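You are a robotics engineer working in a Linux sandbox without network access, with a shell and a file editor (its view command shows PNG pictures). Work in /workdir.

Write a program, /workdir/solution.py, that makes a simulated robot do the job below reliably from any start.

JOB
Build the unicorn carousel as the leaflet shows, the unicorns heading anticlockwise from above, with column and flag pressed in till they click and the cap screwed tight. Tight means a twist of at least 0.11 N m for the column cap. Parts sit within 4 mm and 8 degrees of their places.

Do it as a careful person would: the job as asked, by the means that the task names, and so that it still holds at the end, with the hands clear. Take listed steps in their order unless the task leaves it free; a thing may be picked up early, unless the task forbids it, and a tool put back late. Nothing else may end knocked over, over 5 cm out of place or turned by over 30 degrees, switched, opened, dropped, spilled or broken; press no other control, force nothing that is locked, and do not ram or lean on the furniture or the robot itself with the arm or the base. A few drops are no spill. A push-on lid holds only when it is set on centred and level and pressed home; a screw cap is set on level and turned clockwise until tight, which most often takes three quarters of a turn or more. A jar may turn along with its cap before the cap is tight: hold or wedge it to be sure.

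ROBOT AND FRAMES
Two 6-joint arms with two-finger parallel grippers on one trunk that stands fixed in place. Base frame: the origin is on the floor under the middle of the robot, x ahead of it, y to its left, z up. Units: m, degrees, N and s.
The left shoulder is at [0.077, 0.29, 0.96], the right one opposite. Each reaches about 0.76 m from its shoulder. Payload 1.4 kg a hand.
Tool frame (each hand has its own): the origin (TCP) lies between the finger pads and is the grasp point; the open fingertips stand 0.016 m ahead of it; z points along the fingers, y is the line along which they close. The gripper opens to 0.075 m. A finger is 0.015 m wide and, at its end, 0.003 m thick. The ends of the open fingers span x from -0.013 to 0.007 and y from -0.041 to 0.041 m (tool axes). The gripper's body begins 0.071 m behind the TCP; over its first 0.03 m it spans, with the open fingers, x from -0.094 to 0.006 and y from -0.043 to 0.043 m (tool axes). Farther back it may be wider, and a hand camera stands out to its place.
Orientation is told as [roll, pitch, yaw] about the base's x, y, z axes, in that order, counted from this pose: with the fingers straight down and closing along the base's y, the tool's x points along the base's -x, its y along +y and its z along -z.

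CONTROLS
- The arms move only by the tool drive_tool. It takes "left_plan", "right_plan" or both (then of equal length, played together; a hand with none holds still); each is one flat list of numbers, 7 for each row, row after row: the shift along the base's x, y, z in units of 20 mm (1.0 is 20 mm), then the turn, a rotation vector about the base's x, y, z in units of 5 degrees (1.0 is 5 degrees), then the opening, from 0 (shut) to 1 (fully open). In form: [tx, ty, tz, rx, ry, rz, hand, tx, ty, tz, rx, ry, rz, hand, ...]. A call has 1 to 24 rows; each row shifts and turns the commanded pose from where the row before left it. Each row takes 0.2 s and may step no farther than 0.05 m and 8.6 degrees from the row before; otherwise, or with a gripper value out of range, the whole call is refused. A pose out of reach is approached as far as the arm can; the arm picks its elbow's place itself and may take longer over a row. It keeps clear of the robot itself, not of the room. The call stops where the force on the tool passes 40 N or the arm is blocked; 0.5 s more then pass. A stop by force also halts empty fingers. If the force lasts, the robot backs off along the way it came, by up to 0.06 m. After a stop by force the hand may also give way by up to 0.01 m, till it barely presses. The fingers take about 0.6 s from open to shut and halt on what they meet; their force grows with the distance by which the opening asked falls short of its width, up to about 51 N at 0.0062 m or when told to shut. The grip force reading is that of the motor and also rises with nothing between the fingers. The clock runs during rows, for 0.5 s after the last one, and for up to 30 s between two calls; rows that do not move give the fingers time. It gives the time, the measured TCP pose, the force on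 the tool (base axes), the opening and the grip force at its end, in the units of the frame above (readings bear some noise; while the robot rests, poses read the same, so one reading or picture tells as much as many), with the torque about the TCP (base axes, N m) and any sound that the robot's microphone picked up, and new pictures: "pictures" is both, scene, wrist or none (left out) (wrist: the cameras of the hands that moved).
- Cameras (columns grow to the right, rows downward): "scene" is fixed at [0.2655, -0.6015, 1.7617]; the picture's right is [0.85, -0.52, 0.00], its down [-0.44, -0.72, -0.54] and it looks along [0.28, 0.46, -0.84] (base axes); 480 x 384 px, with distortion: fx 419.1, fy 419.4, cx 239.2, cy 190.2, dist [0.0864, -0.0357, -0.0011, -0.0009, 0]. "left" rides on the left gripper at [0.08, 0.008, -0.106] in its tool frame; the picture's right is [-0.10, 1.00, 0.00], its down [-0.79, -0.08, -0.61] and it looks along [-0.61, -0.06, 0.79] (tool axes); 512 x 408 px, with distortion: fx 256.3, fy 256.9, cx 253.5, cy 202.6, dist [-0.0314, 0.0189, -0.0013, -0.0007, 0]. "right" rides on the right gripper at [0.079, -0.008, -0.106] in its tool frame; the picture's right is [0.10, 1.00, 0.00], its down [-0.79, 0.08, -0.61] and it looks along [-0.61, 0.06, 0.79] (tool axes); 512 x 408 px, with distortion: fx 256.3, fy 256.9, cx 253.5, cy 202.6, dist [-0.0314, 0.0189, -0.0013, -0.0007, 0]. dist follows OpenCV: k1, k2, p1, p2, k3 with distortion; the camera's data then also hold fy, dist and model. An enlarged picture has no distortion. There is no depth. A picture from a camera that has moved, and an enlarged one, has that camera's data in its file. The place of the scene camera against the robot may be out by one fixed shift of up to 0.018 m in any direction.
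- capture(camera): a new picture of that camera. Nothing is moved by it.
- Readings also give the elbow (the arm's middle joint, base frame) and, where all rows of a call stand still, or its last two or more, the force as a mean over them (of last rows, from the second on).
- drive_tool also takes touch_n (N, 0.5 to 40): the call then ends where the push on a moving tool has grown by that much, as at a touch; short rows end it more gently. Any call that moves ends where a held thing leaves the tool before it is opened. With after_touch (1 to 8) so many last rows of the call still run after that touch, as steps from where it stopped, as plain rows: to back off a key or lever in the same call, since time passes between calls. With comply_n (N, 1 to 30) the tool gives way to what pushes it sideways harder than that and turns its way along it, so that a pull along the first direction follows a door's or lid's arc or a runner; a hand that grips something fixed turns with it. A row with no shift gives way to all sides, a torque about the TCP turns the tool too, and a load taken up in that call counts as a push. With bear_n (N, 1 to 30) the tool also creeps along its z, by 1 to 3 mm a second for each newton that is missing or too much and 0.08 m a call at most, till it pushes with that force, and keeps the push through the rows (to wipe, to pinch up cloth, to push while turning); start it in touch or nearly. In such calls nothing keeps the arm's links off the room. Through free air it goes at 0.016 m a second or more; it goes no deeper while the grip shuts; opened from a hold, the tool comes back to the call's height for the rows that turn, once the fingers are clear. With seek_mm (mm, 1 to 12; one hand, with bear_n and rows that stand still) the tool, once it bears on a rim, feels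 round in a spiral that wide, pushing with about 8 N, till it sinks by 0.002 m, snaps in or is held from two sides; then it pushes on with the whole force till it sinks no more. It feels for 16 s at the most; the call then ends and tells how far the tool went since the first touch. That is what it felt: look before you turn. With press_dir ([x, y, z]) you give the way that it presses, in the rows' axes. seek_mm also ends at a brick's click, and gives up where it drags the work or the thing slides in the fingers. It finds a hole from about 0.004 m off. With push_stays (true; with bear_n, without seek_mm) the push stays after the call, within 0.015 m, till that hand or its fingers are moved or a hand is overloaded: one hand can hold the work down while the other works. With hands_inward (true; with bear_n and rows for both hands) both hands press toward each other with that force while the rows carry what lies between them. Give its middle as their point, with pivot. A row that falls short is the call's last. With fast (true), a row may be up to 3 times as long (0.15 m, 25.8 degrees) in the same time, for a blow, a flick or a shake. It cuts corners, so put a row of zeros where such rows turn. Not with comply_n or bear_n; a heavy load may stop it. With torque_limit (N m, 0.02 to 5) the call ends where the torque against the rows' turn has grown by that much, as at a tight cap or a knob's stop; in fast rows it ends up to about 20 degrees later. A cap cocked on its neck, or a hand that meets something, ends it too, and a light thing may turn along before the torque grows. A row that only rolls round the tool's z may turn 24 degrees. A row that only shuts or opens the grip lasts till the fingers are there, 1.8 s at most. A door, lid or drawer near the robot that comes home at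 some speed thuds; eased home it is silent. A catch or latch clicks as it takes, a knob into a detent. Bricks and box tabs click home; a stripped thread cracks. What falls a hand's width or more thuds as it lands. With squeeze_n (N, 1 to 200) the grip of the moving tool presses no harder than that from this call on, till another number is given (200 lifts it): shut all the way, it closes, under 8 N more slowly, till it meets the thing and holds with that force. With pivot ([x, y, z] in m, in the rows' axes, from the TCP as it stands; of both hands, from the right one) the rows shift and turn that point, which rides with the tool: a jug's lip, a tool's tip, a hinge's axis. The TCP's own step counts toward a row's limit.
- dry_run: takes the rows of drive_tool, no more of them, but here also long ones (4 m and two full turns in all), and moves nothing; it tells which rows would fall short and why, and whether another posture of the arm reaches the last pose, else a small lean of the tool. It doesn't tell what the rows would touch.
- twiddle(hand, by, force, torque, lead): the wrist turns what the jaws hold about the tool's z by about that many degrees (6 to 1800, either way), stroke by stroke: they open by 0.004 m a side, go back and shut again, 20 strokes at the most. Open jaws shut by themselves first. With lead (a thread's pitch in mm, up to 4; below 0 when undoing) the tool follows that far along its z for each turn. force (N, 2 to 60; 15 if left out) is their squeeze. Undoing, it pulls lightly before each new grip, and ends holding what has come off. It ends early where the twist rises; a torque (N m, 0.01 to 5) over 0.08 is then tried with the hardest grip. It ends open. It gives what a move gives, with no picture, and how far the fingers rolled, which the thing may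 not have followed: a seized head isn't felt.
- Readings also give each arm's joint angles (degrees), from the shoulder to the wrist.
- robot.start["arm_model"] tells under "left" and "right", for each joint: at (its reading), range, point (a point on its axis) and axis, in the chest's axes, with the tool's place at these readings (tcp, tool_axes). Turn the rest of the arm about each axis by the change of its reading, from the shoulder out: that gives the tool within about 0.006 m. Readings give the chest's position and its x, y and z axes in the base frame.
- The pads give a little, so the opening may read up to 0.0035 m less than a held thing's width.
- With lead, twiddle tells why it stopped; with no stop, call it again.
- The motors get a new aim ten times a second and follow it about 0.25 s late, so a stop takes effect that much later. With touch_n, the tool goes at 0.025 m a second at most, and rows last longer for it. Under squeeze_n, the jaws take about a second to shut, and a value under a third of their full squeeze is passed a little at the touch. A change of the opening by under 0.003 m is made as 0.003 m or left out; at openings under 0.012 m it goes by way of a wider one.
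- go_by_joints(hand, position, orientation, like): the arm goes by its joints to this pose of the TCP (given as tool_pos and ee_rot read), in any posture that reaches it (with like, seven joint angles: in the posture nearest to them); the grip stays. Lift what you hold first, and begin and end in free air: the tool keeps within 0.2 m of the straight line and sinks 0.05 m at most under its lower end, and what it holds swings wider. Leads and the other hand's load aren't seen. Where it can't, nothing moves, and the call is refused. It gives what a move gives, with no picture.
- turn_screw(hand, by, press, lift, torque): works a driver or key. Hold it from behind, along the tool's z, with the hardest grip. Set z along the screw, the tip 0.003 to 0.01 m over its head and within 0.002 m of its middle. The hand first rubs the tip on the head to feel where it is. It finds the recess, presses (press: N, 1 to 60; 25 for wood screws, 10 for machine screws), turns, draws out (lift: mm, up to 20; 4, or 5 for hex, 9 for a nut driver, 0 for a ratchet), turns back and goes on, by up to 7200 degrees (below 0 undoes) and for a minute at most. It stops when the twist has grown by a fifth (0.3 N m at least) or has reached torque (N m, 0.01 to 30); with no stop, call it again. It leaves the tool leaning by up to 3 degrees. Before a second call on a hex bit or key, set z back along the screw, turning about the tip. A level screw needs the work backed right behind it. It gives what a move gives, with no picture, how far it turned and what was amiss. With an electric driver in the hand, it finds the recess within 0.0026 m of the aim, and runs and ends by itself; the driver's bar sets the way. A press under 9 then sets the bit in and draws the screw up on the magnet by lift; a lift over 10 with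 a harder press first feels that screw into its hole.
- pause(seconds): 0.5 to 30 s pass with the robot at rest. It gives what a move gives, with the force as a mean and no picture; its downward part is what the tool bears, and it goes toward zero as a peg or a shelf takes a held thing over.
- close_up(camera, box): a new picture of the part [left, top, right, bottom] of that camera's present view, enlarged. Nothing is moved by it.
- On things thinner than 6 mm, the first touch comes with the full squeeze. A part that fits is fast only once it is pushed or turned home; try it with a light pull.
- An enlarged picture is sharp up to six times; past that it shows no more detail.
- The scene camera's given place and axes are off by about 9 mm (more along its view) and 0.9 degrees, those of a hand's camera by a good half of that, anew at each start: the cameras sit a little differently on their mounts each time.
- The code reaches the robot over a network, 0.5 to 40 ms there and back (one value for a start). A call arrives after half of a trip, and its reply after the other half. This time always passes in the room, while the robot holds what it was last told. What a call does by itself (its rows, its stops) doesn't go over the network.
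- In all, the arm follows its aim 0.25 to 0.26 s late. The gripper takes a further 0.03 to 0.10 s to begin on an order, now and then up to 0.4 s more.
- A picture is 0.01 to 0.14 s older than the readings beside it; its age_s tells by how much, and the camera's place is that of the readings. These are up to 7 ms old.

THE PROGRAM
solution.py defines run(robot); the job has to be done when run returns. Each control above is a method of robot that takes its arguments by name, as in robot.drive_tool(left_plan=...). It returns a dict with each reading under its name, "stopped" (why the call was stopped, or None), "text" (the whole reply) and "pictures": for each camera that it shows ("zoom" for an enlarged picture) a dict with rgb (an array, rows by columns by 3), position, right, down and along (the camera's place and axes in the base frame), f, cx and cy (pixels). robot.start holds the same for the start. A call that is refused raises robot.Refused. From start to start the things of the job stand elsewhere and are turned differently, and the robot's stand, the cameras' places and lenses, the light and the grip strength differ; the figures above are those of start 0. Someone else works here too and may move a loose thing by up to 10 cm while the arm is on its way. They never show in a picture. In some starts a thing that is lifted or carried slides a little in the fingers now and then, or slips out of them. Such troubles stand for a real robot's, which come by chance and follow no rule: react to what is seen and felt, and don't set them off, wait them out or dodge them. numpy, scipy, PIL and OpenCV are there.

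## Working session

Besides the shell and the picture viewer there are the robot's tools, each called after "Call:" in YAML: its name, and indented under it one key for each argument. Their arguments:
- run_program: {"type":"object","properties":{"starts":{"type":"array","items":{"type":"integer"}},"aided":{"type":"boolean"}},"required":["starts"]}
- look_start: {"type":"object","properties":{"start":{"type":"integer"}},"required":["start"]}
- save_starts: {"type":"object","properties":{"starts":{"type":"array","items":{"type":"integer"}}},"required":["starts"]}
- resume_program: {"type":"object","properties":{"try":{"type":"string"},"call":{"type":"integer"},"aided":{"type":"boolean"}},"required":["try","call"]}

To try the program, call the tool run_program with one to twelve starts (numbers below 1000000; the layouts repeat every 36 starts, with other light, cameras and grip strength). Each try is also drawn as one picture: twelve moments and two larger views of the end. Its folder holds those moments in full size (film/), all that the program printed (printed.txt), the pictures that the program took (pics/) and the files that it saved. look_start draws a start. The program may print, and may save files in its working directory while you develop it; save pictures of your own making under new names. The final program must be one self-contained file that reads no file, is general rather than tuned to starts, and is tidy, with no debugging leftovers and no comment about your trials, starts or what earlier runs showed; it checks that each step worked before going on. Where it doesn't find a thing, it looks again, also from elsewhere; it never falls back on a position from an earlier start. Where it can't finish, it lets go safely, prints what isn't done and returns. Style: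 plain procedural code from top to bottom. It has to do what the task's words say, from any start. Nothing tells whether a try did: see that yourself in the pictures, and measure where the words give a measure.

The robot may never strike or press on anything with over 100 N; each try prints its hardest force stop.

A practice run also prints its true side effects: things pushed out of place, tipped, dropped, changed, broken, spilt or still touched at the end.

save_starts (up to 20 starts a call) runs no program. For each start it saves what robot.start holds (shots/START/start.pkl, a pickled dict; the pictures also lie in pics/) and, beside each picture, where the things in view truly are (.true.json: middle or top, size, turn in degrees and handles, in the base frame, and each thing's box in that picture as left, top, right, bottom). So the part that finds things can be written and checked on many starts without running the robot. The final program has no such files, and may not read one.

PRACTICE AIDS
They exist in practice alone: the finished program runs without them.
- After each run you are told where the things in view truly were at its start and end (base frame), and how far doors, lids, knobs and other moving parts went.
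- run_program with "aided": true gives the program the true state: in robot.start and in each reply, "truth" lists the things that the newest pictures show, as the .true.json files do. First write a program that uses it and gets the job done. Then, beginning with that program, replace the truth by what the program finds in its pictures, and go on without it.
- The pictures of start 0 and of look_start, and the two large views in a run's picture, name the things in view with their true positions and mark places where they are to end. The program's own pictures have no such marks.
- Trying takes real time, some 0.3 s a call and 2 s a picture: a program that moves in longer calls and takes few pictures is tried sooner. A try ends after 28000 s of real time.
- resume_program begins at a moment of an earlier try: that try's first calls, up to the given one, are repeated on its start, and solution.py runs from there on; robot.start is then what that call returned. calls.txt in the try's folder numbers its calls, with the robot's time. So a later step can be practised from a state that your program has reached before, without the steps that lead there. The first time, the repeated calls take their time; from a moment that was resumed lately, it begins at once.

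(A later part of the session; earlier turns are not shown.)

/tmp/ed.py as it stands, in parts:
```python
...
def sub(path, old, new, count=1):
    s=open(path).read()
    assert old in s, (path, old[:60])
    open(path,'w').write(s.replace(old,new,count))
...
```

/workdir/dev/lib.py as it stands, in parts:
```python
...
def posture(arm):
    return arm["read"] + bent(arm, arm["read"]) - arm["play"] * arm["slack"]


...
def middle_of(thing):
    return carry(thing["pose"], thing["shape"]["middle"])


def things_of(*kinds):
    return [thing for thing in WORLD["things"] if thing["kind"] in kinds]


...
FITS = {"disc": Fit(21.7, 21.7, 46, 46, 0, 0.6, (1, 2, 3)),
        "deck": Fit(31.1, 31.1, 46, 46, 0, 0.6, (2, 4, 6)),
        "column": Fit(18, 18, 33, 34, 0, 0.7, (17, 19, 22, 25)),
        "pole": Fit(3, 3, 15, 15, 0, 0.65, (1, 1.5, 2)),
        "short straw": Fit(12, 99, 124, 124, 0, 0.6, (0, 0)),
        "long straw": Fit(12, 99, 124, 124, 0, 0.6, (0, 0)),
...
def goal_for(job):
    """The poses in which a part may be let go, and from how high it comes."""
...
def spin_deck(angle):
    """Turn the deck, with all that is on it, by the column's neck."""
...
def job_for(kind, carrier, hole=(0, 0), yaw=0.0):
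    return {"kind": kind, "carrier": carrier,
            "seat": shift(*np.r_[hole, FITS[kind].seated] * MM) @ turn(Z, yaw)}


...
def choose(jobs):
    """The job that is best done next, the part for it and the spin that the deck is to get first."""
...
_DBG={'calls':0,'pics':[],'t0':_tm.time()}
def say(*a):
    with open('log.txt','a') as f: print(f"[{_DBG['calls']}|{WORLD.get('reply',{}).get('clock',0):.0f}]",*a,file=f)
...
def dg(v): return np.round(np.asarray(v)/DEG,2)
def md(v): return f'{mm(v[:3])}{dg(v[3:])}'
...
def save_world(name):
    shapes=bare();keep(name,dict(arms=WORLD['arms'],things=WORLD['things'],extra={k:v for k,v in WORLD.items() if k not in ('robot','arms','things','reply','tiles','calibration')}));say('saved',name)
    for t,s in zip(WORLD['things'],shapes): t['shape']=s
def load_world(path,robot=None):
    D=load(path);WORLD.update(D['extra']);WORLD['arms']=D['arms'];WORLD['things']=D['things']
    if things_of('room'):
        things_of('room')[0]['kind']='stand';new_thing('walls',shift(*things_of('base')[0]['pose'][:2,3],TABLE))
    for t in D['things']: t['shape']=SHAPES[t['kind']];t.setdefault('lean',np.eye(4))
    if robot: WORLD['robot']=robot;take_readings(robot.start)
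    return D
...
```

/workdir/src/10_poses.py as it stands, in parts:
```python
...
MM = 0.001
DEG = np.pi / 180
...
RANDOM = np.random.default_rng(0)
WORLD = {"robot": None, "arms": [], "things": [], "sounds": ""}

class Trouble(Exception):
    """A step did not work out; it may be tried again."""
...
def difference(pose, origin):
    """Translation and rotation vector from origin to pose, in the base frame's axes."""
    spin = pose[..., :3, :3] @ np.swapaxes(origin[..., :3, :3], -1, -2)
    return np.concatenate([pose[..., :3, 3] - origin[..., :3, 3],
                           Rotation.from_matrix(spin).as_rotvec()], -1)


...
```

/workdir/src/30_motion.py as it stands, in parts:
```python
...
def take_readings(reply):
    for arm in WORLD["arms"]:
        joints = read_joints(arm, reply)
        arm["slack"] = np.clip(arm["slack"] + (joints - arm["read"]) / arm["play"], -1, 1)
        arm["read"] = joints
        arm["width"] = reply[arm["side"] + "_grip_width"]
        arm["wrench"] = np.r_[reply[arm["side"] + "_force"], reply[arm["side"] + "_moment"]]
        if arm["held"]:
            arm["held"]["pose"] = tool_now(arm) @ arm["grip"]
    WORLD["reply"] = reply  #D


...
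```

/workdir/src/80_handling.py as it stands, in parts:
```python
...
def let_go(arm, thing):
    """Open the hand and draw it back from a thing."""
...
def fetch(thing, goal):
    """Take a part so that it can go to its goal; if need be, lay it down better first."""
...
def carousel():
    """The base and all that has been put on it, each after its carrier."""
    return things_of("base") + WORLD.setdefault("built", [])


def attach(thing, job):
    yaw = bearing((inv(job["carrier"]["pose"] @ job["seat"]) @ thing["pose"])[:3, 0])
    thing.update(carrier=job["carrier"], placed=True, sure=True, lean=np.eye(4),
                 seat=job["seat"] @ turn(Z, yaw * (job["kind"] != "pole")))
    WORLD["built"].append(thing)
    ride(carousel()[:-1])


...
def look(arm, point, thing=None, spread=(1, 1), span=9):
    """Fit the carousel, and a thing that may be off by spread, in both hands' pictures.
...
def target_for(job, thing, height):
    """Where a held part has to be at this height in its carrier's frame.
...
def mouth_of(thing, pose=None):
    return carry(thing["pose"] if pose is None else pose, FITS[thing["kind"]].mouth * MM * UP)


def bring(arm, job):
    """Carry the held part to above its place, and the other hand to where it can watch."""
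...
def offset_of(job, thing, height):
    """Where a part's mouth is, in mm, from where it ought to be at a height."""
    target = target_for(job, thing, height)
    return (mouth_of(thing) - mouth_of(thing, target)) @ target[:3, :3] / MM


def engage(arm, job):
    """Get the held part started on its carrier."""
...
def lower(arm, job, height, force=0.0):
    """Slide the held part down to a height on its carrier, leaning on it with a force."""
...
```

```bash
cd /workdir && cat src/70_search.py; cat dev/debug.py
```

```text
# ------------------------------------------------------------------------------- finding things

# Ranges of hue and saturation and the least brightness, with the table's grey as 1.
COLOURS = {"purple": (250, 295, 0.33, 1, 0.45), "teal": (140, 185, 0.18, 1, 0.6),
           "blue": (200, 235, 0.4, 1, 0.4), "red": (345, 9, 0.35, 1, 0.5),
           "orange": (9, 29, 0.64, 1, 0.5), "gold": (30, 55, 0.64, 1, 0.4),
           "wood": (22, 50, 0.3, 0.68, 0.7), "pink": (310, 350, 0.25, 0.8, 0.6),
           "white": (0, 359.99, 0, 0.27, 1.25)}


def coloured(picture, colour, lenience=0.0):
    if "hsv" not in picture:
        picture["hsv"] = cv2.split(cv2.cvtColor(picture["smooth"] / picture["arm"]["grey"],
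                                                cv2.COLOR_RGB2HSV))
    hue, saturation, value = picture["hsv"]
    first, last, dull, vivid, dark = COLOURS[colour]
    return (((hue - first) % 360 <= (last - first) % 360) & (saturation >= dull - lenience)
            & (saturation <= vivid) & (value > dark - 2.5 * lenience))


def uncovered(picture, things, boards):
    """A mask of the picture that is 0 where the hands or these things are."""
    mask = np.ones(picture["rgb"].shape[:2], np.uint8)
    hands = moved_balls(inv(picture["pose"]), picture["hands"])
    for (x, y, z, radius) in hands[hands[:, 2] > 0.02]:
        spot = np.array([x, y]) / z * picture["f"] + picture["centre"]
        cv2.circle(mask, np.int32(spot).tolist(), int(1.1 * radius / z * picture["f"]), 0, -1)
    for thing in things:
        for solid in thing["shape"]["solids"][thing["kind"].endswith("board") and not boards:]:
            points = carry(thing["pose"], corners_of(solid))
            if carry(inv(picture["pose"]), points)[:, 2].max() > 0.02:
                hull = cv2.convexHull(np.int32(pixels(picture, points).clip(-9000, 9000)))
                cv2.fillConvexPoly(mask, hull, 0)
    return cv2.erode(mask, np.ones((5, 5)))


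def evidence(pictures, thing, decoys=()):
    """For each picture and colour of the thing: 1 where it shows, -1 where not, 0 if in doubt."""
    known = [one for one in all_but(thing) if one["sure"]] + list(decoys)
    maps = []
    for picture in pictures:
        free = uncovered(picture, known, thing["kind"] == "board")
        blur = max(1, MM * picture["scale"])
        maps.append([])
        for colour, _ in thing["shape"]["paint"]:
            value = np.maximum(2.0 * coloured(picture, colour), coloured(picture, "white")) - 1
            value = cv2.dilate(np.float32(value), np.ones((2 * round(blur) + 1,) * 2)) * free
            maps[-1].append(np.pad(cv2.GaussianBlur(value, (0, 0), 1.3 * blur), 1))
    return maps


def support(pictures, maps, shape, poses):
    """For each pose and picture, how well the colours agree, from -1 to 1."""
    def values(picture, image, points):
        return sample(image, pixels(picture, carry(poses, points)) + 1)

    scores = []
    for picture, images in zip(pictures, maps):
        means = [values(picture, image, points).mean(1)
                 for image, (_, points) in zip(images, shape["paint"])]
        scores.append(0.5 * means[0] + 0.5 * np.mean(means, axis=0))
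        if "surround" in shape:
            scores[-1] -= values(picture, images[0], shape["surround"] * MM).clip(0).mean(1)
    return np.array(scores).T


def resting(shape, rest, rows):
    """Poses on the table. Rows are x, y, lift, yaw and two tilts."""
    x, y, lift, yaw, roll, pitch = rows.T
    poses = (shift(x, y) @ turn(X, roll) @ turn(Y, pitch) @ turn(Z, yaw) @ turn(X, rest * DEG)
             @ shift(*-shape["paint"][0][1].mean(0)))
    poses[:, 2, 3] += TABLE + abs(lift) - carry(poses, shape["corners"])[..., 2].min(1)
    return poses


def search(thing, pictures, maps):
    """The poses, one for each way of lying, that fit the colours best; the best comes first."""
    shape, found = thing["shape"], []
    height = TABLE + min(shape["middle"][2], 0.02)
    seeds = np.vstack([on_level(picture, np.argwhere(images[0] > 0.2)[:, ::-1] - 1, height)
                       for picture, images in zip(pictures, maps)])
    seeds = seeds[(abs(seeds[:, :2] - [0.55, 0]) < [0.42, 0.7]).all(1)]
    if not len(seeds):
        return []
    _, first = np.unique(np.round(seeds / (shape["radius"] / 8)), axis=0, return_index=True)
    free = np.array([1, 1, 0, 1, 0, 0] if shape.get("level") else [1] * 6)
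    spread = np.r_[[0.3 * shape["radius"]] * 2, 4 * MM, 0.7, [min(0.12, 0.004 / shape["radius"])] * 2]
    for rest in shape["rests"]:
        rows = RANDOM.normal(0, spread * [1, 1, 1, 10, 0.5, 0.5], (3000, 6)) * free
        rows[:, :2] += seeds[RANDOM.choice(first, 3000), :2]
        for step in 0.72 ** np.arange(9):
            poses = resting(shape, rest, rows)
            scores = support(pictures, maps, shape, poses).clip(-0.4).sum(1)
            scores -= 0.05 * norm(rows[:, [2, 4, 5]] / [0.01, 0.2, 0.2], axis=1) ** 2
            best = np.argsort(-scores)[:int(60 * step) + 5]
            steps = RANDOM.normal(0, step * spread, (400, 6)) * RANDOM.integers(0, 2, (400, 6))
            rows = np.r_[rows[best], rows[RANDOM.choice(best, 400)] + steps * free]
        found.append((scores[best[0]], poses[best[0]]))
    thing["scores"] = sorted([score for score, _ in found])[::-1]  #D
    return [pose for _, pose in sorted(found, key=lambda pair: -pair[0])]


def variants(thing, pose):
    """The pose turned in the ways that the thing's colours cannot tell apart."""
    centre = shift(*carry(pose, thing["shape"]["paint"][0][1].mean(0)))
    return [centre @ turn(Z, yaw * DEG) @ inv(centre) @ pose
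            for yaw in thing["shape"].get("yaws", [0])]


def refine(thing, pictures, guesses, doubt=4 * MM, spread=(15, 10)):
    """Fit the outline from each guess and keep the best; gives the share of it that fits."""
    if thing["shape"].get("level"):
        spread = (20, 20, 1), (0.3, 0.3, 10)
    cameras, best = [picture["pose"] for picture in pictures], (-1, thing["pose"])
    for guess in guesses:
        thing["pose"] = guess
        fit(pictures, [([thing], doubt)],
            [near(thing, *spread)] + [near(picture, 0.8, 0.15) for picture in pictures])
        best = max(best, (share_of([thing]), thing["pose"]), key=lambda pair: pair[0])
        for picture, camera in zip(pictures, cameras):
            picture["pose"] = camera
    thing["pose"] = best[1]
    return best[0]


def ground_under(points):
    """The height of the table or the board below each point."""
    on_board = [(abs(carry(inv(board["pose"]), points)[..., :2]) < [0.139, 0.134]).all(-1)
                for board in things_of("pole board", "unicorn board")]
    return TABLE + BOARD * MM * np.any(on_board, axis=0)


def lay_down(thing, pictures):
    """Move a loose thing along the line of sight till it rests on the table or on a board."""
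    corners = carry(thing["pose"], thing["shape"]["corners"])
    gap = (corners[:, 2] - ground_under(corners)).min()
    flat = abs(wrapped(lean(thing["pose"]), 90 * DEG)) < 3 * DEG or thing["kind"] == "flag"
    if -5 * MM < gap < (4 * MM if flat else 0):
        sight = sum(unit(picture["pose"][:3, 3] - middle_of(thing)) for picture in pictures)
        step = sight / max(sight[2], 0.5 * norm(sight))
        thing["pose"] = shift(-gap * step[0], -gap * step[1], -gap) @ thing["pose"]
    say("gap", mm(gap))  #D


def recognise(thing, pictures):
    """Find a thing's exact pose in close pictures; tells whether it is there."""
    maps, before = evidence(pictures, thing), thing["pose"]
    share = refine(thing, pictures, [before]) if thing["sure"] else 0
    for _ in range(2):
        if share < 0.72:
            guesses = [variant for pose in search(thing, pictures, maps)
                       for variant in variants(thing, pose)]
            share = refine(thing, pictures, guesses + [thing["pose"]])
    colours = support(pictures, maps, thing["shape"], thing["pose"][None]).mean()
    say("recognise", thing["kind"], f"share {share:.2f} colours {colours:.2f}", mm(middle_of(thing)), f"lean {lean(thing['pose']) / DEG:.1f} moved {norm(difference(thing['pose'], before)[:3]) / MM:.1f}")  #D
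    thing["sure"] = share > 0.5 and colours > 0.1
    if thing["sure"]:
        lay_down(thing, pictures)
    else:
        thing["pose"] = before
    return thing["sure"]


def nearer_arm(point):
    return min(WORLD["arms"], key=lambda arm: norm(arm["stand"][:3, 3] - point))


def inspect(thing, arm=None, margin=0.015):
    """Look at a thing from two sides; tells whether it is there."""
    centre, radius = middle_of(thing), thing["shape"]["radius"]
    arm = arm or nearer_arm(centre)
    park(other(arm))
    _DBG["tag"] = (thing["kind"], _DBG["calls"], thing["pose"].copy())  #D
    corners = thing["shape"]["corners"]
    points = centre + 0.8 * (carry(thing["pose"], RANDOM.choice(corners, 24)) - centre)
    postures = viewpoints(arm, centre, radius + margin, (0.17 + radius, 0.36 + radius), (25, 85))
    pictures = [snap(arm, centre, radius + margin)
                for _ in tour(arm, postures, points, all_but(thing), 2, 0.3 + radius)]
    return recognise(thing, pictures)


def survey(arms, xs, ys, count):
    """Pictures of a part of the table; each arm takes those of its own side."""
    pictures = []
    _DBG["tag"] = None  #D
    for arm in arms:
        park(other(arm))
        points = lattice(xs, ys, [TABLE + 0.01])
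        points = points[(points[:, 1] * arm["sign"] > -0.1) | (len(arms) == 1)]
        postures = viewpoints(arm, points, 0.1, (0.3, 0.5), (35, 90))
        pictures += [snap(arm) for _ in tour(arm, postures, points, WORLD["things"], count, 0.42)]
    return pictures


def survey_table():
    return survey(WORLD["arms"], np.arange(0.2, 0.86, 0.06), np.arange(-0.66, 0.67, 0.06), 7)


def spot(thing, pictures):
    """Look closely at the likeliest places of a thing in these pictures, till it is found."""
    decoys = []
    for _ in range(3):
        for pose in search(thing, pictures, evidence(pictures, thing, decoys))[:1]:
            thing.update(pose=pose, sure=False)
            if inspect(thing):
                return True
            decoys.append(dict(thing))
    return False


def locate(thing, arm=None):
    """Make sure of where a loose thing is: where it was, else near by, else anywhere."""
    if inspect(thing, arm):
        return
    centre, offsets = middle_of(thing), np.arange(-0.15, 0.16, 0.05)
    if not (spot(thing, survey([nearer_arm(centre)], centre[0] + offsets, centre[1] + offsets, 3))
            or spot(thing, survey_table())):
        raise Trouble(f"the {thing['kind']} is not to be found")


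def best_pictures(pictures, thing, count=5):
    return sorted(pictures, key=lambda picture: -len(drawn(picture, thing)[0]))[:count]


def find_large(kind, pictures):
    """Something large enough to be fitted in the survey's own pictures."""
    thing = new_thing(kind, np.eye(4))
    maps = evidence(pictures, thing)
    for needed in (0.7, 0.65, 0.6, 0.55, 0.5):
        for pose in search(thing, pictures, maps):
            thing["pose"] = pose
            share = refine(thing, best_pictures(pictures, thing), variants(thing, pose), 0.012)
            say(kind, f"{share:.2f}", mm(middle_of(thing)))  #D
            if share > needed:
                thing["sure"] = True
                return
    raise Trouble(f"the {kind} is not to be found")


def find_small(kind, pictures):
    thing = new_thing(kind, np.eye(4))
    for _ in range(2):
        if spot(thing, pictures):
            return
        pictures += survey_table()
    raise Trouble(f"the {kind} is not to be found")


def stock_boards(pictures):
    """Tell the two boards apart and put in the poles and unicorns that stand on them."""
    shape = SHAPES["unicorn board"]
    maps = evidence(pictures, {"kind": "unicorn board", "shape": shape})
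    stable = max(things_of("board"), key=lambda board: support(
        pictures, maps, shape, board["pose"] @ turn(Z, np.arange(4) * 90 * DEG)).sum(1).max())
    for board in things_of("board"):
        board["kind"] = "unicorn board" if board is stable else "pole board"
        board["shape"] = SHAPES[board["kind"]]
        options = board["pose"] @ turn(Z, np.arange(4) * 90 * DEG)
        if board is stable:
            options = [options[support(pictures, maps, shape, options).sum(1).argmax()]]
        share = refine(board, best_pictures(pictures, board), options, 0.006)
        say(board["kind"], f"{share:.2f}", dg(bearing(board["pose"][:3, 0])))  #D
    rack, stable = things_of("pole board")[0]["pose"], things_of("unicorn board")[0]["pose"]
    poses = np.array([stable @ shift(x * MM, y * MM, BOARD * MM) @ turn(Z, np.pi)
                      for x, y in UNICORN_PEGS])
    probe = {"kind": "purple unicorn", "shape": SHAPES["purple unicorn"]}
    purple = support(pictures, evidence(pictures, probe), probe["shape"], poses).sum(1)
    say("purple", purple)  #D
    for pose, score in zip(poses, purple):
        kind = "purple unicorn" if score > np.median(purple) else "white unicorn"
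        new_thing(kind, pose)["sure"] = True
    for x, y in RACK_HOLES:
        new_thing("pole", rack @ shift(x * MM, y * MM, BOARD * MM))["sure"] = True


def find_base():
    """Find the base by its colour and calibrate the arms on it."""
    for arm in WORLD["arms"]:
        park(arm)
    base = new_thing("base", np.eye(4))
    points = lattice(np.arange(0.3, 0.7, 0.06), np.arange(-0.18, 0.2, 0.06), [TABLE])
    for arm in WORLD["arms"] * 2:
        park(other(arm))
        postures = viewpoints(arm, points.mean(0), 0.13, (0.36, 0.5), (50, 90))
        pictures = [snap(arm) for _ in tour(arm, postures, points, WORLD["things"], 2, 0.42)]
        for pose in search(base, pictures, evidence(pictures, base)):
            base["pose"] = pose
            things_of("walls")[0]["pose"] = shift(*pose[:2, 3], TABLE)
            if calibrate(base):
                base["sure"] = True
                return
    raise Trouble("the base is not to be found")


def take_stock():
    """Find everything on the table, keeping high above it until it is known."""
    new_thing("stand", np.eye(4))
    new_thing("walls", shift(0.45, 0.1, TABLE))
    unknown = new_thing("unknown", np.eye(4))
    find_base()
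    pictures = survey_table()
    WORLD["tiles"] = pictures  #D
    find_large("leaflet", pictures)
    for kind in ("deck", "canopy", "column"):
        find_small(kind, pictures)
    find_large("board", pictures)
    find_large("board", pictures)
    stock_boards(pictures)
    for kind in ["disc", "cap", "crown", "flag"] + ["long straw", "short straw"] * 2:
        find_small(kind, pictures)
    WORLD["things"] = all_but(unknown)
import pickle as _pk, time as _tm, os as _os
np.set_printoptions(precision=2,suppress=True,linewidth=170)
_DBG={'calls':0,'pics':[],'t0':_tm.time()}
def say(*a):
    with open('log.txt','a') as f: print(f"[{_DBG['calls']}|{WORLD.get('reply',{}).get('clock',0):.0f}]",*a,file=f)
def trace(arm,plan,reply):
    _DBG['calls']+=1
    if [l for l in reply['text'].splitlines() if not l.startswith(('left_','right_','chest','clock','stops so')) and 'allow a turn' not in l]: say('EVENT',arm['side'],[l for l in reply['text'].splitlines() if not l.startswith(('left_','right_','chest','clock','stops so')) and 'allow a turn' not in l])
def mm(v): return np.round(np.asarray(v)*1e3,1)
def dg(v): return np.round(np.asarray(v)/DEG,2)
def md(v): return f'{mm(v[:3])}{dg(v[3:])}'
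def keep(name,obj): _pk.dump(obj,open(name+'.pkl','wb'))
def load(path): return _pk.load(open(path,'rb'))
def slim(p): return {**{k:p[k] for k in ('rgb','f','centre','hands')},'pose':p['pose'].copy(),'side':p['arm']['side'] if 'arm' in p else p['side'],'n':p.get('n',-1),'scale':p.get('scale',p['f']/.4)}
def fat(p):
    p=dict(p);p['smooth']=cv2.GaussianBlur(p['rgb'].astype(np.float32),(0,0),.8);p['pose']=p['pose'].copy();p.setdefault('scale',p['f']/.4)
    for a in WORLD['arms']:
        if a['side']==p['side']: p['arm']=a
    return p
def snapped(p,told):
    _DBG['calls']+=1;p['n']=_DBG['calls'];a=p['arm']
    p['drift']=difference(standing(told['position'],told['along'],told['right']),tool_pose(a['stand'],a['read'])@a['given mount'])
    if _DBG.get('keep'): _DBG['pics'].append(dict(slim(p),tag=_DBG.get('tag')))
def overlay(p,things,z=1.5,text=''):
    im=cv2.resize(p['rgb'],None,fx=z,fy=z,interpolation=cv2.INTER_CUBIC)
    for k,t in enumerate(things):
        for x in drawn(p,t)[1]: cv2.circle(im,tuple(np.round(((x+.5)*z-.5)*16).astype(int).tolist()),13,[(255,255,0),(0,255,0),(0,255,255),(255,0,0)][k%4],-1,cv2.LINE_AA,4)
    im=np.ascontiguousarray(im[::-1,::-1]);cv2.putText(im,text,(4,16),0,.5,(255,255,0),1,cv2.LINE_AA)
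    return im
def fitted(pictures,ts,cues):
    _DBG['cues']=cues
    if _DBG.get('draw'):
        _os.makedirs('fit',exist_ok=True)
        for i,p in enumerate(pictures):
            cv2.imwrite(f"fit/{p.get('n',0):04d}.jpg",overlay(p,ts,1,f"{p.get('n')} "+' '.join(f"{t['kind'][:3]}{t['match'][i]*100:.0f}" for t in ts))[:,:,::-1])
def grid(ims,cols=3,scale=1,out='/tmp/a.png'):
    ims=[cv2.resize(np.ascontiguousarray(i),None,fx=scale,fy=scale,interpolation=cv2.INTER_CUBIC if scale>1 else cv2.INTER_AREA) for i in ims]
    h=max(i.shape[0] for i in ims);w=max(i.shape[1] for i in ims);M=np.zeros(((len(ims)+cols-1)//cols*h,cols*w,3),np.uint8)
    for k,i in enumerate(ims): M[k//cols*h:k//cols*h+i.shape[0],k%cols*w:k%cols*w+i.shape[1]]=i
    cv2.imwrite(out,M[:,:,::-1])
def begin(robot):
    WORLD['robot']=robot;WORLD['arms']=[new_arm('left',1,robot.start),new_arm('right',-1,robot.start)];take_readings(robot.start)
def save_world(name):
    shapes=bare();keep(name,dict(arms=WORLD['arms'],things=WORLD['things'],extra={k:v for k,v in WORLD.items() if k not in ('robot','arms','things','reply','tiles','calibration')}));say('saved',name)
    for t,s in zip(WORLD['things'],shapes): t['shape']=s
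def load_world(path,robot=None):
    D=load(path);WORLD.update(D['extra']);WORLD['arms']=D['arms'];WORLD['things']=D['things']
    if things_of('room'):
        things_of('room')[0]['kind']='stand';new_thing('walls',shift(*things_of('base')[0]['pose'][:2,3],TABLE))
    for t in D['things']: t['shape']=SHAPES[t['kind']];t.setdefault('lean',np.eye(4))
    if robot: WORLD['robot']=robot;take_readings(robot.start)
    return D
def bare():
    shapes=[t.pop('shape') for t in WORLD['things']]
    return shapes
def looked(pictures,arm,thing,spread,span):
    if not _DBG.get('looks'): return
    _os.makedirs('looks',exist_ok=True);shapes=bare()
    P=[dict(slim(p),rgb=cv2.imencode('.jpg',p['rgb'],[cv2.IMWRITE_JPEG_QUALITY,97])[1]) for p in pictures]
    keep(f"looks/{_DBG['calls']:04d}",dict(arms=WORLD['arms'],things=WORLD['things'],extra=dict(built=WORLD.get('built',[])),args=(P,arm,thing,spread,span)))
    for t,s in zip(WORLD['things'],shapes): t['shape']=s
def load_look(path):
    P,arm,thing,spread,span=load_world(path)['args']
    return [fat(dict(p,rgb=cv2.imdecode(p['rgb'],1))) for p in P],arm,thing,spread,span
```

```bash
cd /workdir && ls runs | tail -20; ls runs/033_start5 | head -30; tail -3 runs/033_start5/calls.txt; ls pics | head; ls dev; cat shots/5/pics/000_scene.true.json | head -c 5000
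```

```text
018_start0
018_start3
019_start0
019_start3
019_start4
019_start5
020_start4
021_start5
022_start5
023_start5
024_start5
025_start5
026_start5
027_start5
028_start5
029_start5
030_start5
031_start5
032_start5
033_start5
calls.txt
film
film.png
fit
log.txt
looks
pics
printed.txt
solution.py
w_straws.pkl
w_unicorns.pkl
837 1615.3 s drive_tool
838 1615.3 s close_up
839 1615.4 s close_up
__pycache__
cal.pkl
cal1.py
cal2.py
cal3.py
cal4.py
debug.py
ed.py
fit.py
fits.py
kin.py
lib.py
log.txt
meas.py
o1.py
o2.py
o3.py
o4.py
old_join.py
pfit.py
plot.py
rect.py
show.py
sv.py
t_cal.py
t_common.py
t_parts.py
t_survey.py
t_x.py
t_y.py
{"time_s": 0.0, "things": [{"name": "carousel base", "centre": [0.47, -0.022, 0.763], "size": [0.124, 0.124, 0.046], "yaw": -72.0, "tilt": 0, "foot_top_z": [0.74, 0.786], "box": [221, 173, 280, 219]}, {"name": "bearing disc", "centre": [0.449, -0.552, 0.745], "size": [0.05, 0.05, 0.01], "yaw": 178.0, "tilt": 0, "foot_top_z": [0.74, 0.75], "box": [337, 82, 355, 95]}, {"name": "carousel deck", "centre": [0.598, -0.414, 0.764], "size": [0.15, 0.15, 0.031], "yaw": 131.0, "tilt": 0, "foot_top_z": [0.749, 0.78], "box": [247, 79, 304, 101]}, {"name": "carousel pole", "centre": [0.427, -0.277, 0.811], "size": [0.006, 0.006, 0.124], "yaw": -90.0, "tilt": 2, "foot_top_z": [0.749, 0.873], "box": [316, 93, 324, 123]}, {"name": "long straw", "centre": [0.625, -0.027, 0.76], "size": [0.012, 0.012, 0.04], "yaw": -78.0, "tilt": 0, "foot_top_z": [0.74, 0.78], "box": [185, 159, 192, 177]}, {"name": "foam unicorn", "centre": [0.382, 0.332, 0.779], "size": [0.064, 0.012, 0.061], "yaw": 175.0, "tilt": 0, "foot_top_z": [0.749, 0.81], "box": [178, 324, 213, 356]}, {"name": "carousel pole", "centre": [0.427, -0.327, 0.811], "size": [0.006, 0.006, 0.124], "yaw": -90.0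, "tilt": 2, "foot_top_z": [0.749, 0.873], "box": [322, 84, 332, 124]}, {"name": "short straw", "centre": [0.625, -0.132, 0.749], "size": [0.012, 0.012, 0.019], "yaw": 160.0, "tilt": 0, "foot_top_z": [0.74, 0.759], "box": [210, 142, 216, 152]}, {"name": "foam unicorn", "centre": [0.377, 0.282, 0.779], "size": [0.064, 0.012, 0.061], "yaw": 175.0, "tilt": 0, "foot_top_z": [0.749, 0.81], "box": [197, 302, 232, 332]}, {"name": "carousel pole", "centre": [0.427, -0.377, 0.811], "size": [0.006, 0.006, 0.124], "yaw": -90.0, "tilt": 2, "foot_top_z": [0.749, 0.873], "box": [330, 75, 339, 111]}, {"name": "long straw", "centre": [0.437, -0.454, 0.769], "size": [0.012, 0.012, 0.04], "yaw": 39.0, "tilt": 0, "foot_top_z": [0.749, 0.789], "box": [335, 90, 341, 102]}, {"name": "foam unicorn", "centre": [0.372, 0.232, 0.779], "size": [0.064, 0.012, 0.061], "yaw": 175.0, "tilt": 0, "foot_top_z": [0.749, 0.81], "box": [216, 282, 250, 310]}, {"name": "carousel pole", "centre": [0.427, -0.427, 0.811], "size": [0.006, 0.006, 0.124], "yaw": -90.0, "tilt": 2, "foot_top_z": [0.749, 0.873], "box": [337, 66, 347, 106]}, {"name": "short straw", "centre": [0.401, -0.173, 0.749], "size": [0.012, 0.012, 0.019], "yaw": -17.0, "tilt": 0, "foot_top_z": [0.74, 0.759]}, {"name": "foam unicorn", "centre": [0.367, 0.182, 0.779], "size": [0.064, 0.012, 0.061], "yaw": 175.0, "tilt": 0, "foot_top_z": [0.749, 0.81], "box": [232, 262, 266, 291]}, {"name": "striped canopy", "centre": [0.582, 0.334, 0.774], "size": [0.16, 0.16, 0.056], "yaw": -23.0, "tilt": 5, "foot_top_z": [0.738, 0.81], "box": [42, 253, 143, 340]}]}
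```

View /workdir/start0/pics/000_scene.png

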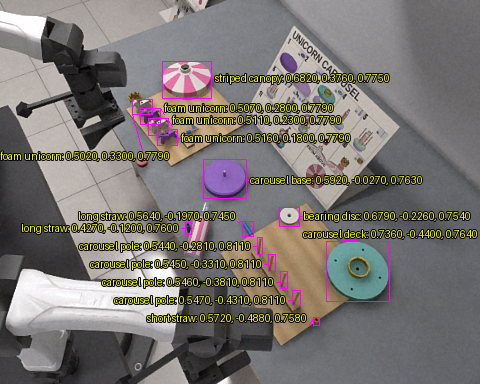

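```bash
cd /workdir && ls runs | head -30; ls runs/00[1-4]*/ | head -60; ls runs/033_start5/film
```

```text
002_start0
003_start0
004_start0
005_start3
005_start4
006_start4
007_start3
007_start4
008_start0
009_start1
010_start0
011_start0
012_start0
013_start3
014_start0
014_start3
015_start0
015_start3
016_start0
016_start3
017_start1
017_start2
018_start0
018_start3
019_start0
019_start3
019_start4
019_start5
020_start4
021_start5
runs/002_start0/:
calls.txt
film
film.png
leaf.png
leaf1.png
leaf2.png
leaf3.png
leaf4.png
mid.png
pics
printed.txt
solution.py
tray1.png
tray2.png

runs/003_start0/:
calls.txt
film
film.png
pics
printed.txt
solution.py

runs/004_start0/:
calls.txt
film
film.png
log.pkl
pics
printed.txt
solution.py
00_937s.png
01_991s.png
02_1045s.png
03_1104s.png
04_1164s.png
05_1226s.png
06_1292s.png
07_1360s.png
08_1433s.png
09_1509s.png
10_1590s.png
11_1615s.png
```

View /workdir/runs/033_start5/film.png

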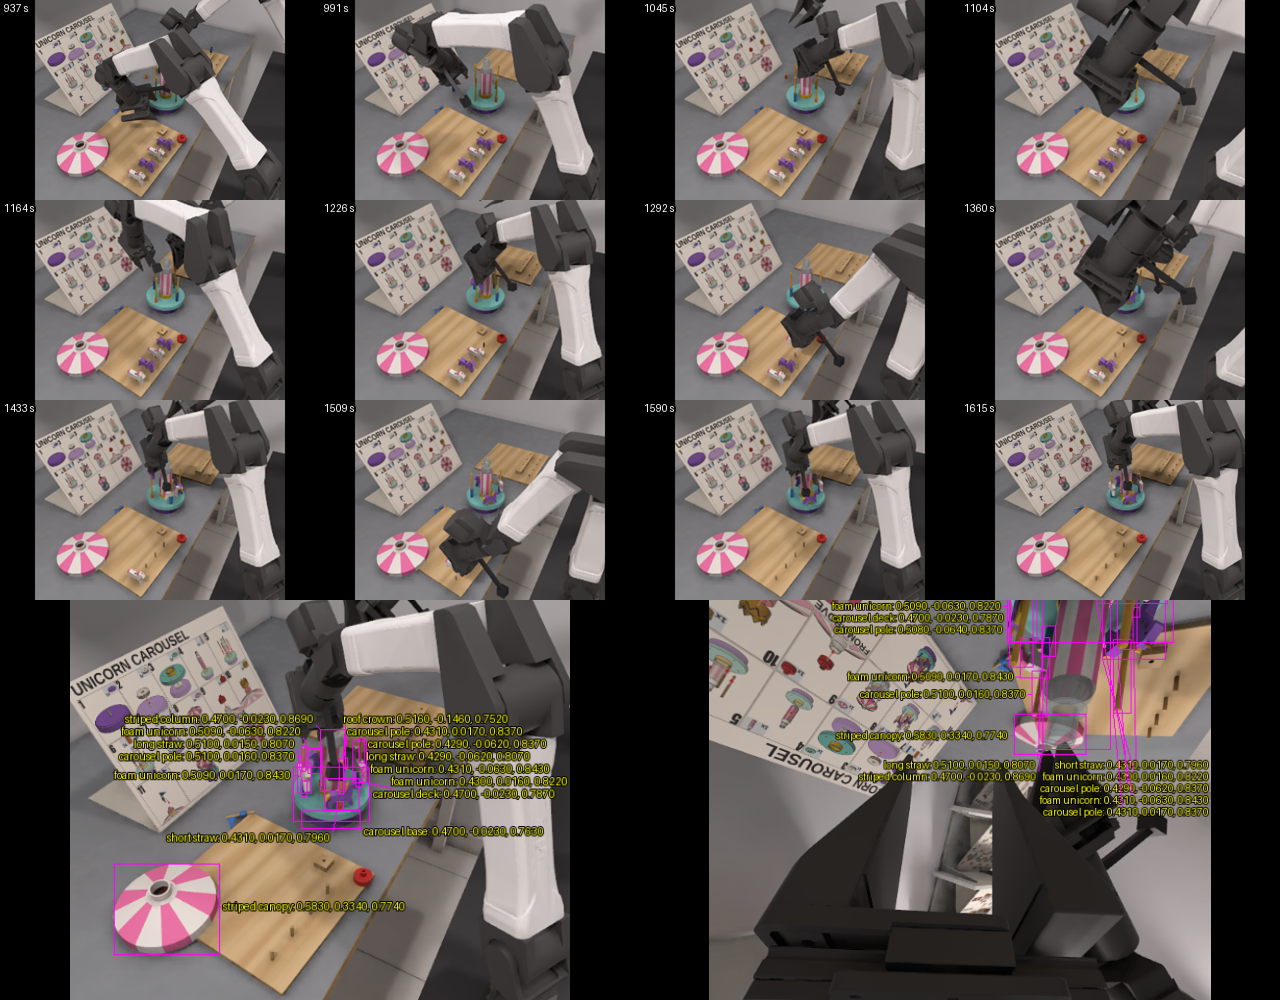

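```bash
cd /workdir && python3 -c "
import cv2
for n in ['leaf','leaf1','leaf2','leaf3','leaf4']:
    im=cv2.imread(f'runs/002_start0/{n}.png');print(n,im.shape)
"
```

```text
leaf (384, 480, 3)
leaf1 (384, 480, 3)
leaf2 (384, 480, 3)
leaf3 (384, 480, 3)
leaf4 (384, 480, 3)
```

View /workdir/runs/002_start0/leaf.png

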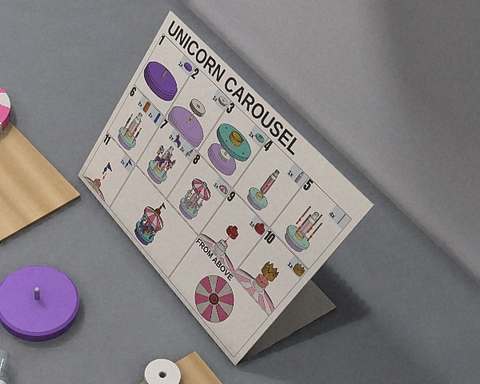

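```bash
cd /workdir && cat dev/ed.py && cat lg && python3 - <<'E'
import sys;sys.path.insert(0,'dev')
from ed import *
sub('src/30_motion.py','''    WORLD["reply"] = reply  #D''','''    WORLD["clicked"] |= "snap" in reply.get("text", "")
    WORLD["reply"] = reply  #D''')
sub('src/10_poses.py','"things": [], "sounds": ""}','"things": [], "built": [], "clicked": False}')
sub('src/80_handling.py','WORLD.setdefault("built", [])','WORLD["built"]')
open('src/80_handling.py','a').write('''

def seat(arm, job):
    """Push the held part home; the column and the flag have to click."""
    thing, way = arm["held"], FITS[job["kind"]]
    for force in way.forces:
        WORLD["clicked"] = False
        lower(arm, job, way.released, force)
        if WORLD["clicked"]:
            return
        look(arm, mouth_of(thing), thing, (2, 3))
        offset = offset_of(job, thing, way.released)
        say("seat", force, offset)  #D
        if offset[2] < 2.5 and job["kind"] not in ("column", "flag"):
            return
    raise Trouble(f"the {job['kind']} does not go home")
''')
E
cat > dev/t_common.py <<'E'
def desc(pl):
    if pl is None: return None
    a=pl['arm'];h=pl['hold'];z=h[:3,2];x=h[:3,0]
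    return f"{a['side'][0]} c{pl['cost']:.2f} al {np.arctan2(-x[2],-z[2])/DEG:.0f} z {h[2,3]/MM:.0f} op {pl['opening']/MM:.0f}"
def put(job,th):
    kind=job['kind'];say('PUT',kind,f"real {_tm.time()-_DBG['t0']:.0f}")
    arm=fetch(th,goal_for(job));bring(arm,job);say(arm['side'],dg(posture(arm)),desc(dict(arm=arm,hold=inv(arm['grip']),cost=0,opening=0)))
    look(arm,mouth_of(th),th,(3,3),21)
    engage(arm,job)
    (thread if job['carrier']['kind']=='pole' else seat)(arm,job)
    say('BEFORE',md(difference(th['pose'],target_for(job,th,FITS[kind].released))))
    let_go(arm,th)
    th['pose']=target_for(job,th,FITS[kind][0])
    look(arm,middle_of(th),th,(2,4));say('SEAT',md(difference(th['pose'],target_for(job,th,FITS[kind][0]))))
    attach(th,job)
def step(jobs,name):
    while jobs:
        job,th,spin=choose(jobs)
        if spin: spin_deck(spin)
        put(job,th);jobs=[j for j in jobs if j is not job]
    save_world('w_'+name)
E
cat > dev/t_x.py <<'E'
def run(robot):
    load_world('/workdir/runs/033_start5/w_unicorns.pkl',robot);_DBG['draw']=1;_DBG['looks']=1
    say(list(robot.start))
    try:
        step([job_for('canopy',things_of('column')[0])],'canopy')
    except Trouble as e: print('TROUBLE',e)
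E
cat dev/t_common.py dev/t_x.py > /tmp/t.py; ./build.py /tmp/t.py
```

```text
import re
def sub(path, old, new, count=1):
    s=open(path).read()
    assert old in s, (path, old[:60])
    open(path,'w').write(s.replace(old,new,count))
def func(path, name, new):
    """replace a whole top-level function"""
    s=open(path).read()
    m=re.search(r'^def '+name+r'\(.*?(?=^\S|\Z)', s[:], re.S|re.M) 
    i=s.index('def '+name+'(') if s.startswith('def '+name+'(') else s.index('\ndef '+name+'(')+1
    m=re.search(r'\n\n\n(?=\S)', s[i:])
    j=i+m.start() if m else len(s.rstrip('\n'))
    if new.strip(): s=s[:i]+new.strip('\n')+s[j:]
    else: s=s[:i].rstrip('\n')+s[j:]
    open(path,'w').write(s)
#!/bin/bash
# print the log of the last run (or of runs matching $1), optionally filtered by grep -v $2
cd /workdir; d=$(ls -d runs/${1}* | tail -1); grep -v "${2:-^$}" $d/log.txt | cut -c1-${3:-200}
```

Call:
resume_program:
  try: "033_start5"
  call: 839

```text
start 5: the program ran to its end; ended at 1640 s after 10 calls; force stops 0; side effects: merry canopy is still touched; picture: runs/034_start5/film.png
truly, at the start (base frame, m): carousel base middle [0.47, -0.022, 0.763], turned -72.0 degrees; bearing disc middle [0.449, -0.552, 0.745], turned 178.0 degrees; carousel deck middle [0.598, -0.414, 0.764], turned 131.0 degrees; carousel pole middle [0.427, -0.277, 0.811], turned -90.0 degrees; long straw middle [0.625, -0.027, 0.76], turned -78.0 degrees; foam unicorn middle [0.382, 0.332, 0.779], turned 175.0 degrees; carousel pole middle [0.427, -0.327, 0.811], turned -90.0 degrees; short straw middle [0.625, -0.132, 0.749], turned 160.0 degrees; foam unicorn middle [0.377, 0.282, 0.779], turned 175.0 degrees; carousel pole middle [0.427, -0.377, 0.811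], turned -90.0 degrees; long straw middle [0.437, -0.454, 0.769], turned 39.0 degrees; foam unicorn middle [0.372, 0.232, 0.779], turned 175.0 degrees; carousel pole middle [0.427, -0.427, 0.811], turned -90.0 degrees; short straw middle [0.401, -0.173, 0.749], turned -17.0 degrees; foam unicorn middle [0.367, 0.182, 0.779], turned 175.0 degrees; striped canopy middle [0.582, 0.334, 0.774], turned -23.0 degrees
truly, at the end (base frame, m): carousel base middle [0.47, -0.023, 0.763], turned -72.0 degrees; carousel deck middle [0.47, -0.023, 0.787], turned -137.0 degrees; carousel pole middle [0.508, -0.064, 0.837], turned 61.0 degrees; long straw middle [0.429, -0.062, 0.807], turned 112.0 degrees; carousel pole middle [0.51, 0.016, 0.837], turned 118.0 degrees; short straw middle [0.431, 0.017, 0.796], turned 84.0 degrees; foam unicorn middle [0.43, 0.016, 0.822], turned -136.0 degrees; carousel pole middle [0.429, -0.062, 0.837], turned 76.0 degrees; foam unicorn middle [0.431, -0.063, 0.843], turned -47.0 degrees; carousel pole middle [0.431, 0.017, 0.837], turned -151.0 degrees; foam unicorn middle [0.509, -0.063, 0.822], turned 46.0 degrees; striped canopy middle [0.582, 0.335, 0.814], turned -23.0 degrees; roof crown middle [0.516, -0.146, 0.752], turned -143.0 degrees; striped column middle [0.47, -0.023, 0.869], turned -32.0 degrees; column cap middle [0.33, 0.125, 0.76], turned -24.0 degrees; roof flag middle [0.602, 0.103, 0.747], turned 125.0 degrees
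TROUBLE the hand is not holding the canopy properly
```

```bash
cd /workdir && ./lg
```

```text
[0|1615] ['stopped', 'text', 'clock', 'left_tool_pos', 'left_ee_rot', 'left_force', 'left_moment', 'left_grip_width', 'left_gripper_force', 'left_joint angles', 'left_elbow', 'right_tool_pos', 'right_
[0|1615] choose canopy inf 0.0
[0|1615] PUT canopy real 364
[4|1628] gap 0.5
[4|1628] take canopy left share 0.87 [ 0.7  0.2 -1.3][-0.1   0.34 -0.01]
[6|1632]   at [-1.5 -2.4 -1.1][-0.    0.28 -0.57]
[8|1636]   settled [ 0.  -1.   0.4][-0.26 -0.44 -0.25]
[9|1638]   width 25.4 23.2 [0.4 0.1 0.7][-0.56 -0.77  0.08]
[10|1640]   lifted [-0.   0.3 -4.5][ 0.02  0.67 -0.11] [-0.52 -0.94 -1.56  0.57 -1.06  0.46] [-0.4   0.2  -3.7  -0.08 -0.04 -0.04]
```

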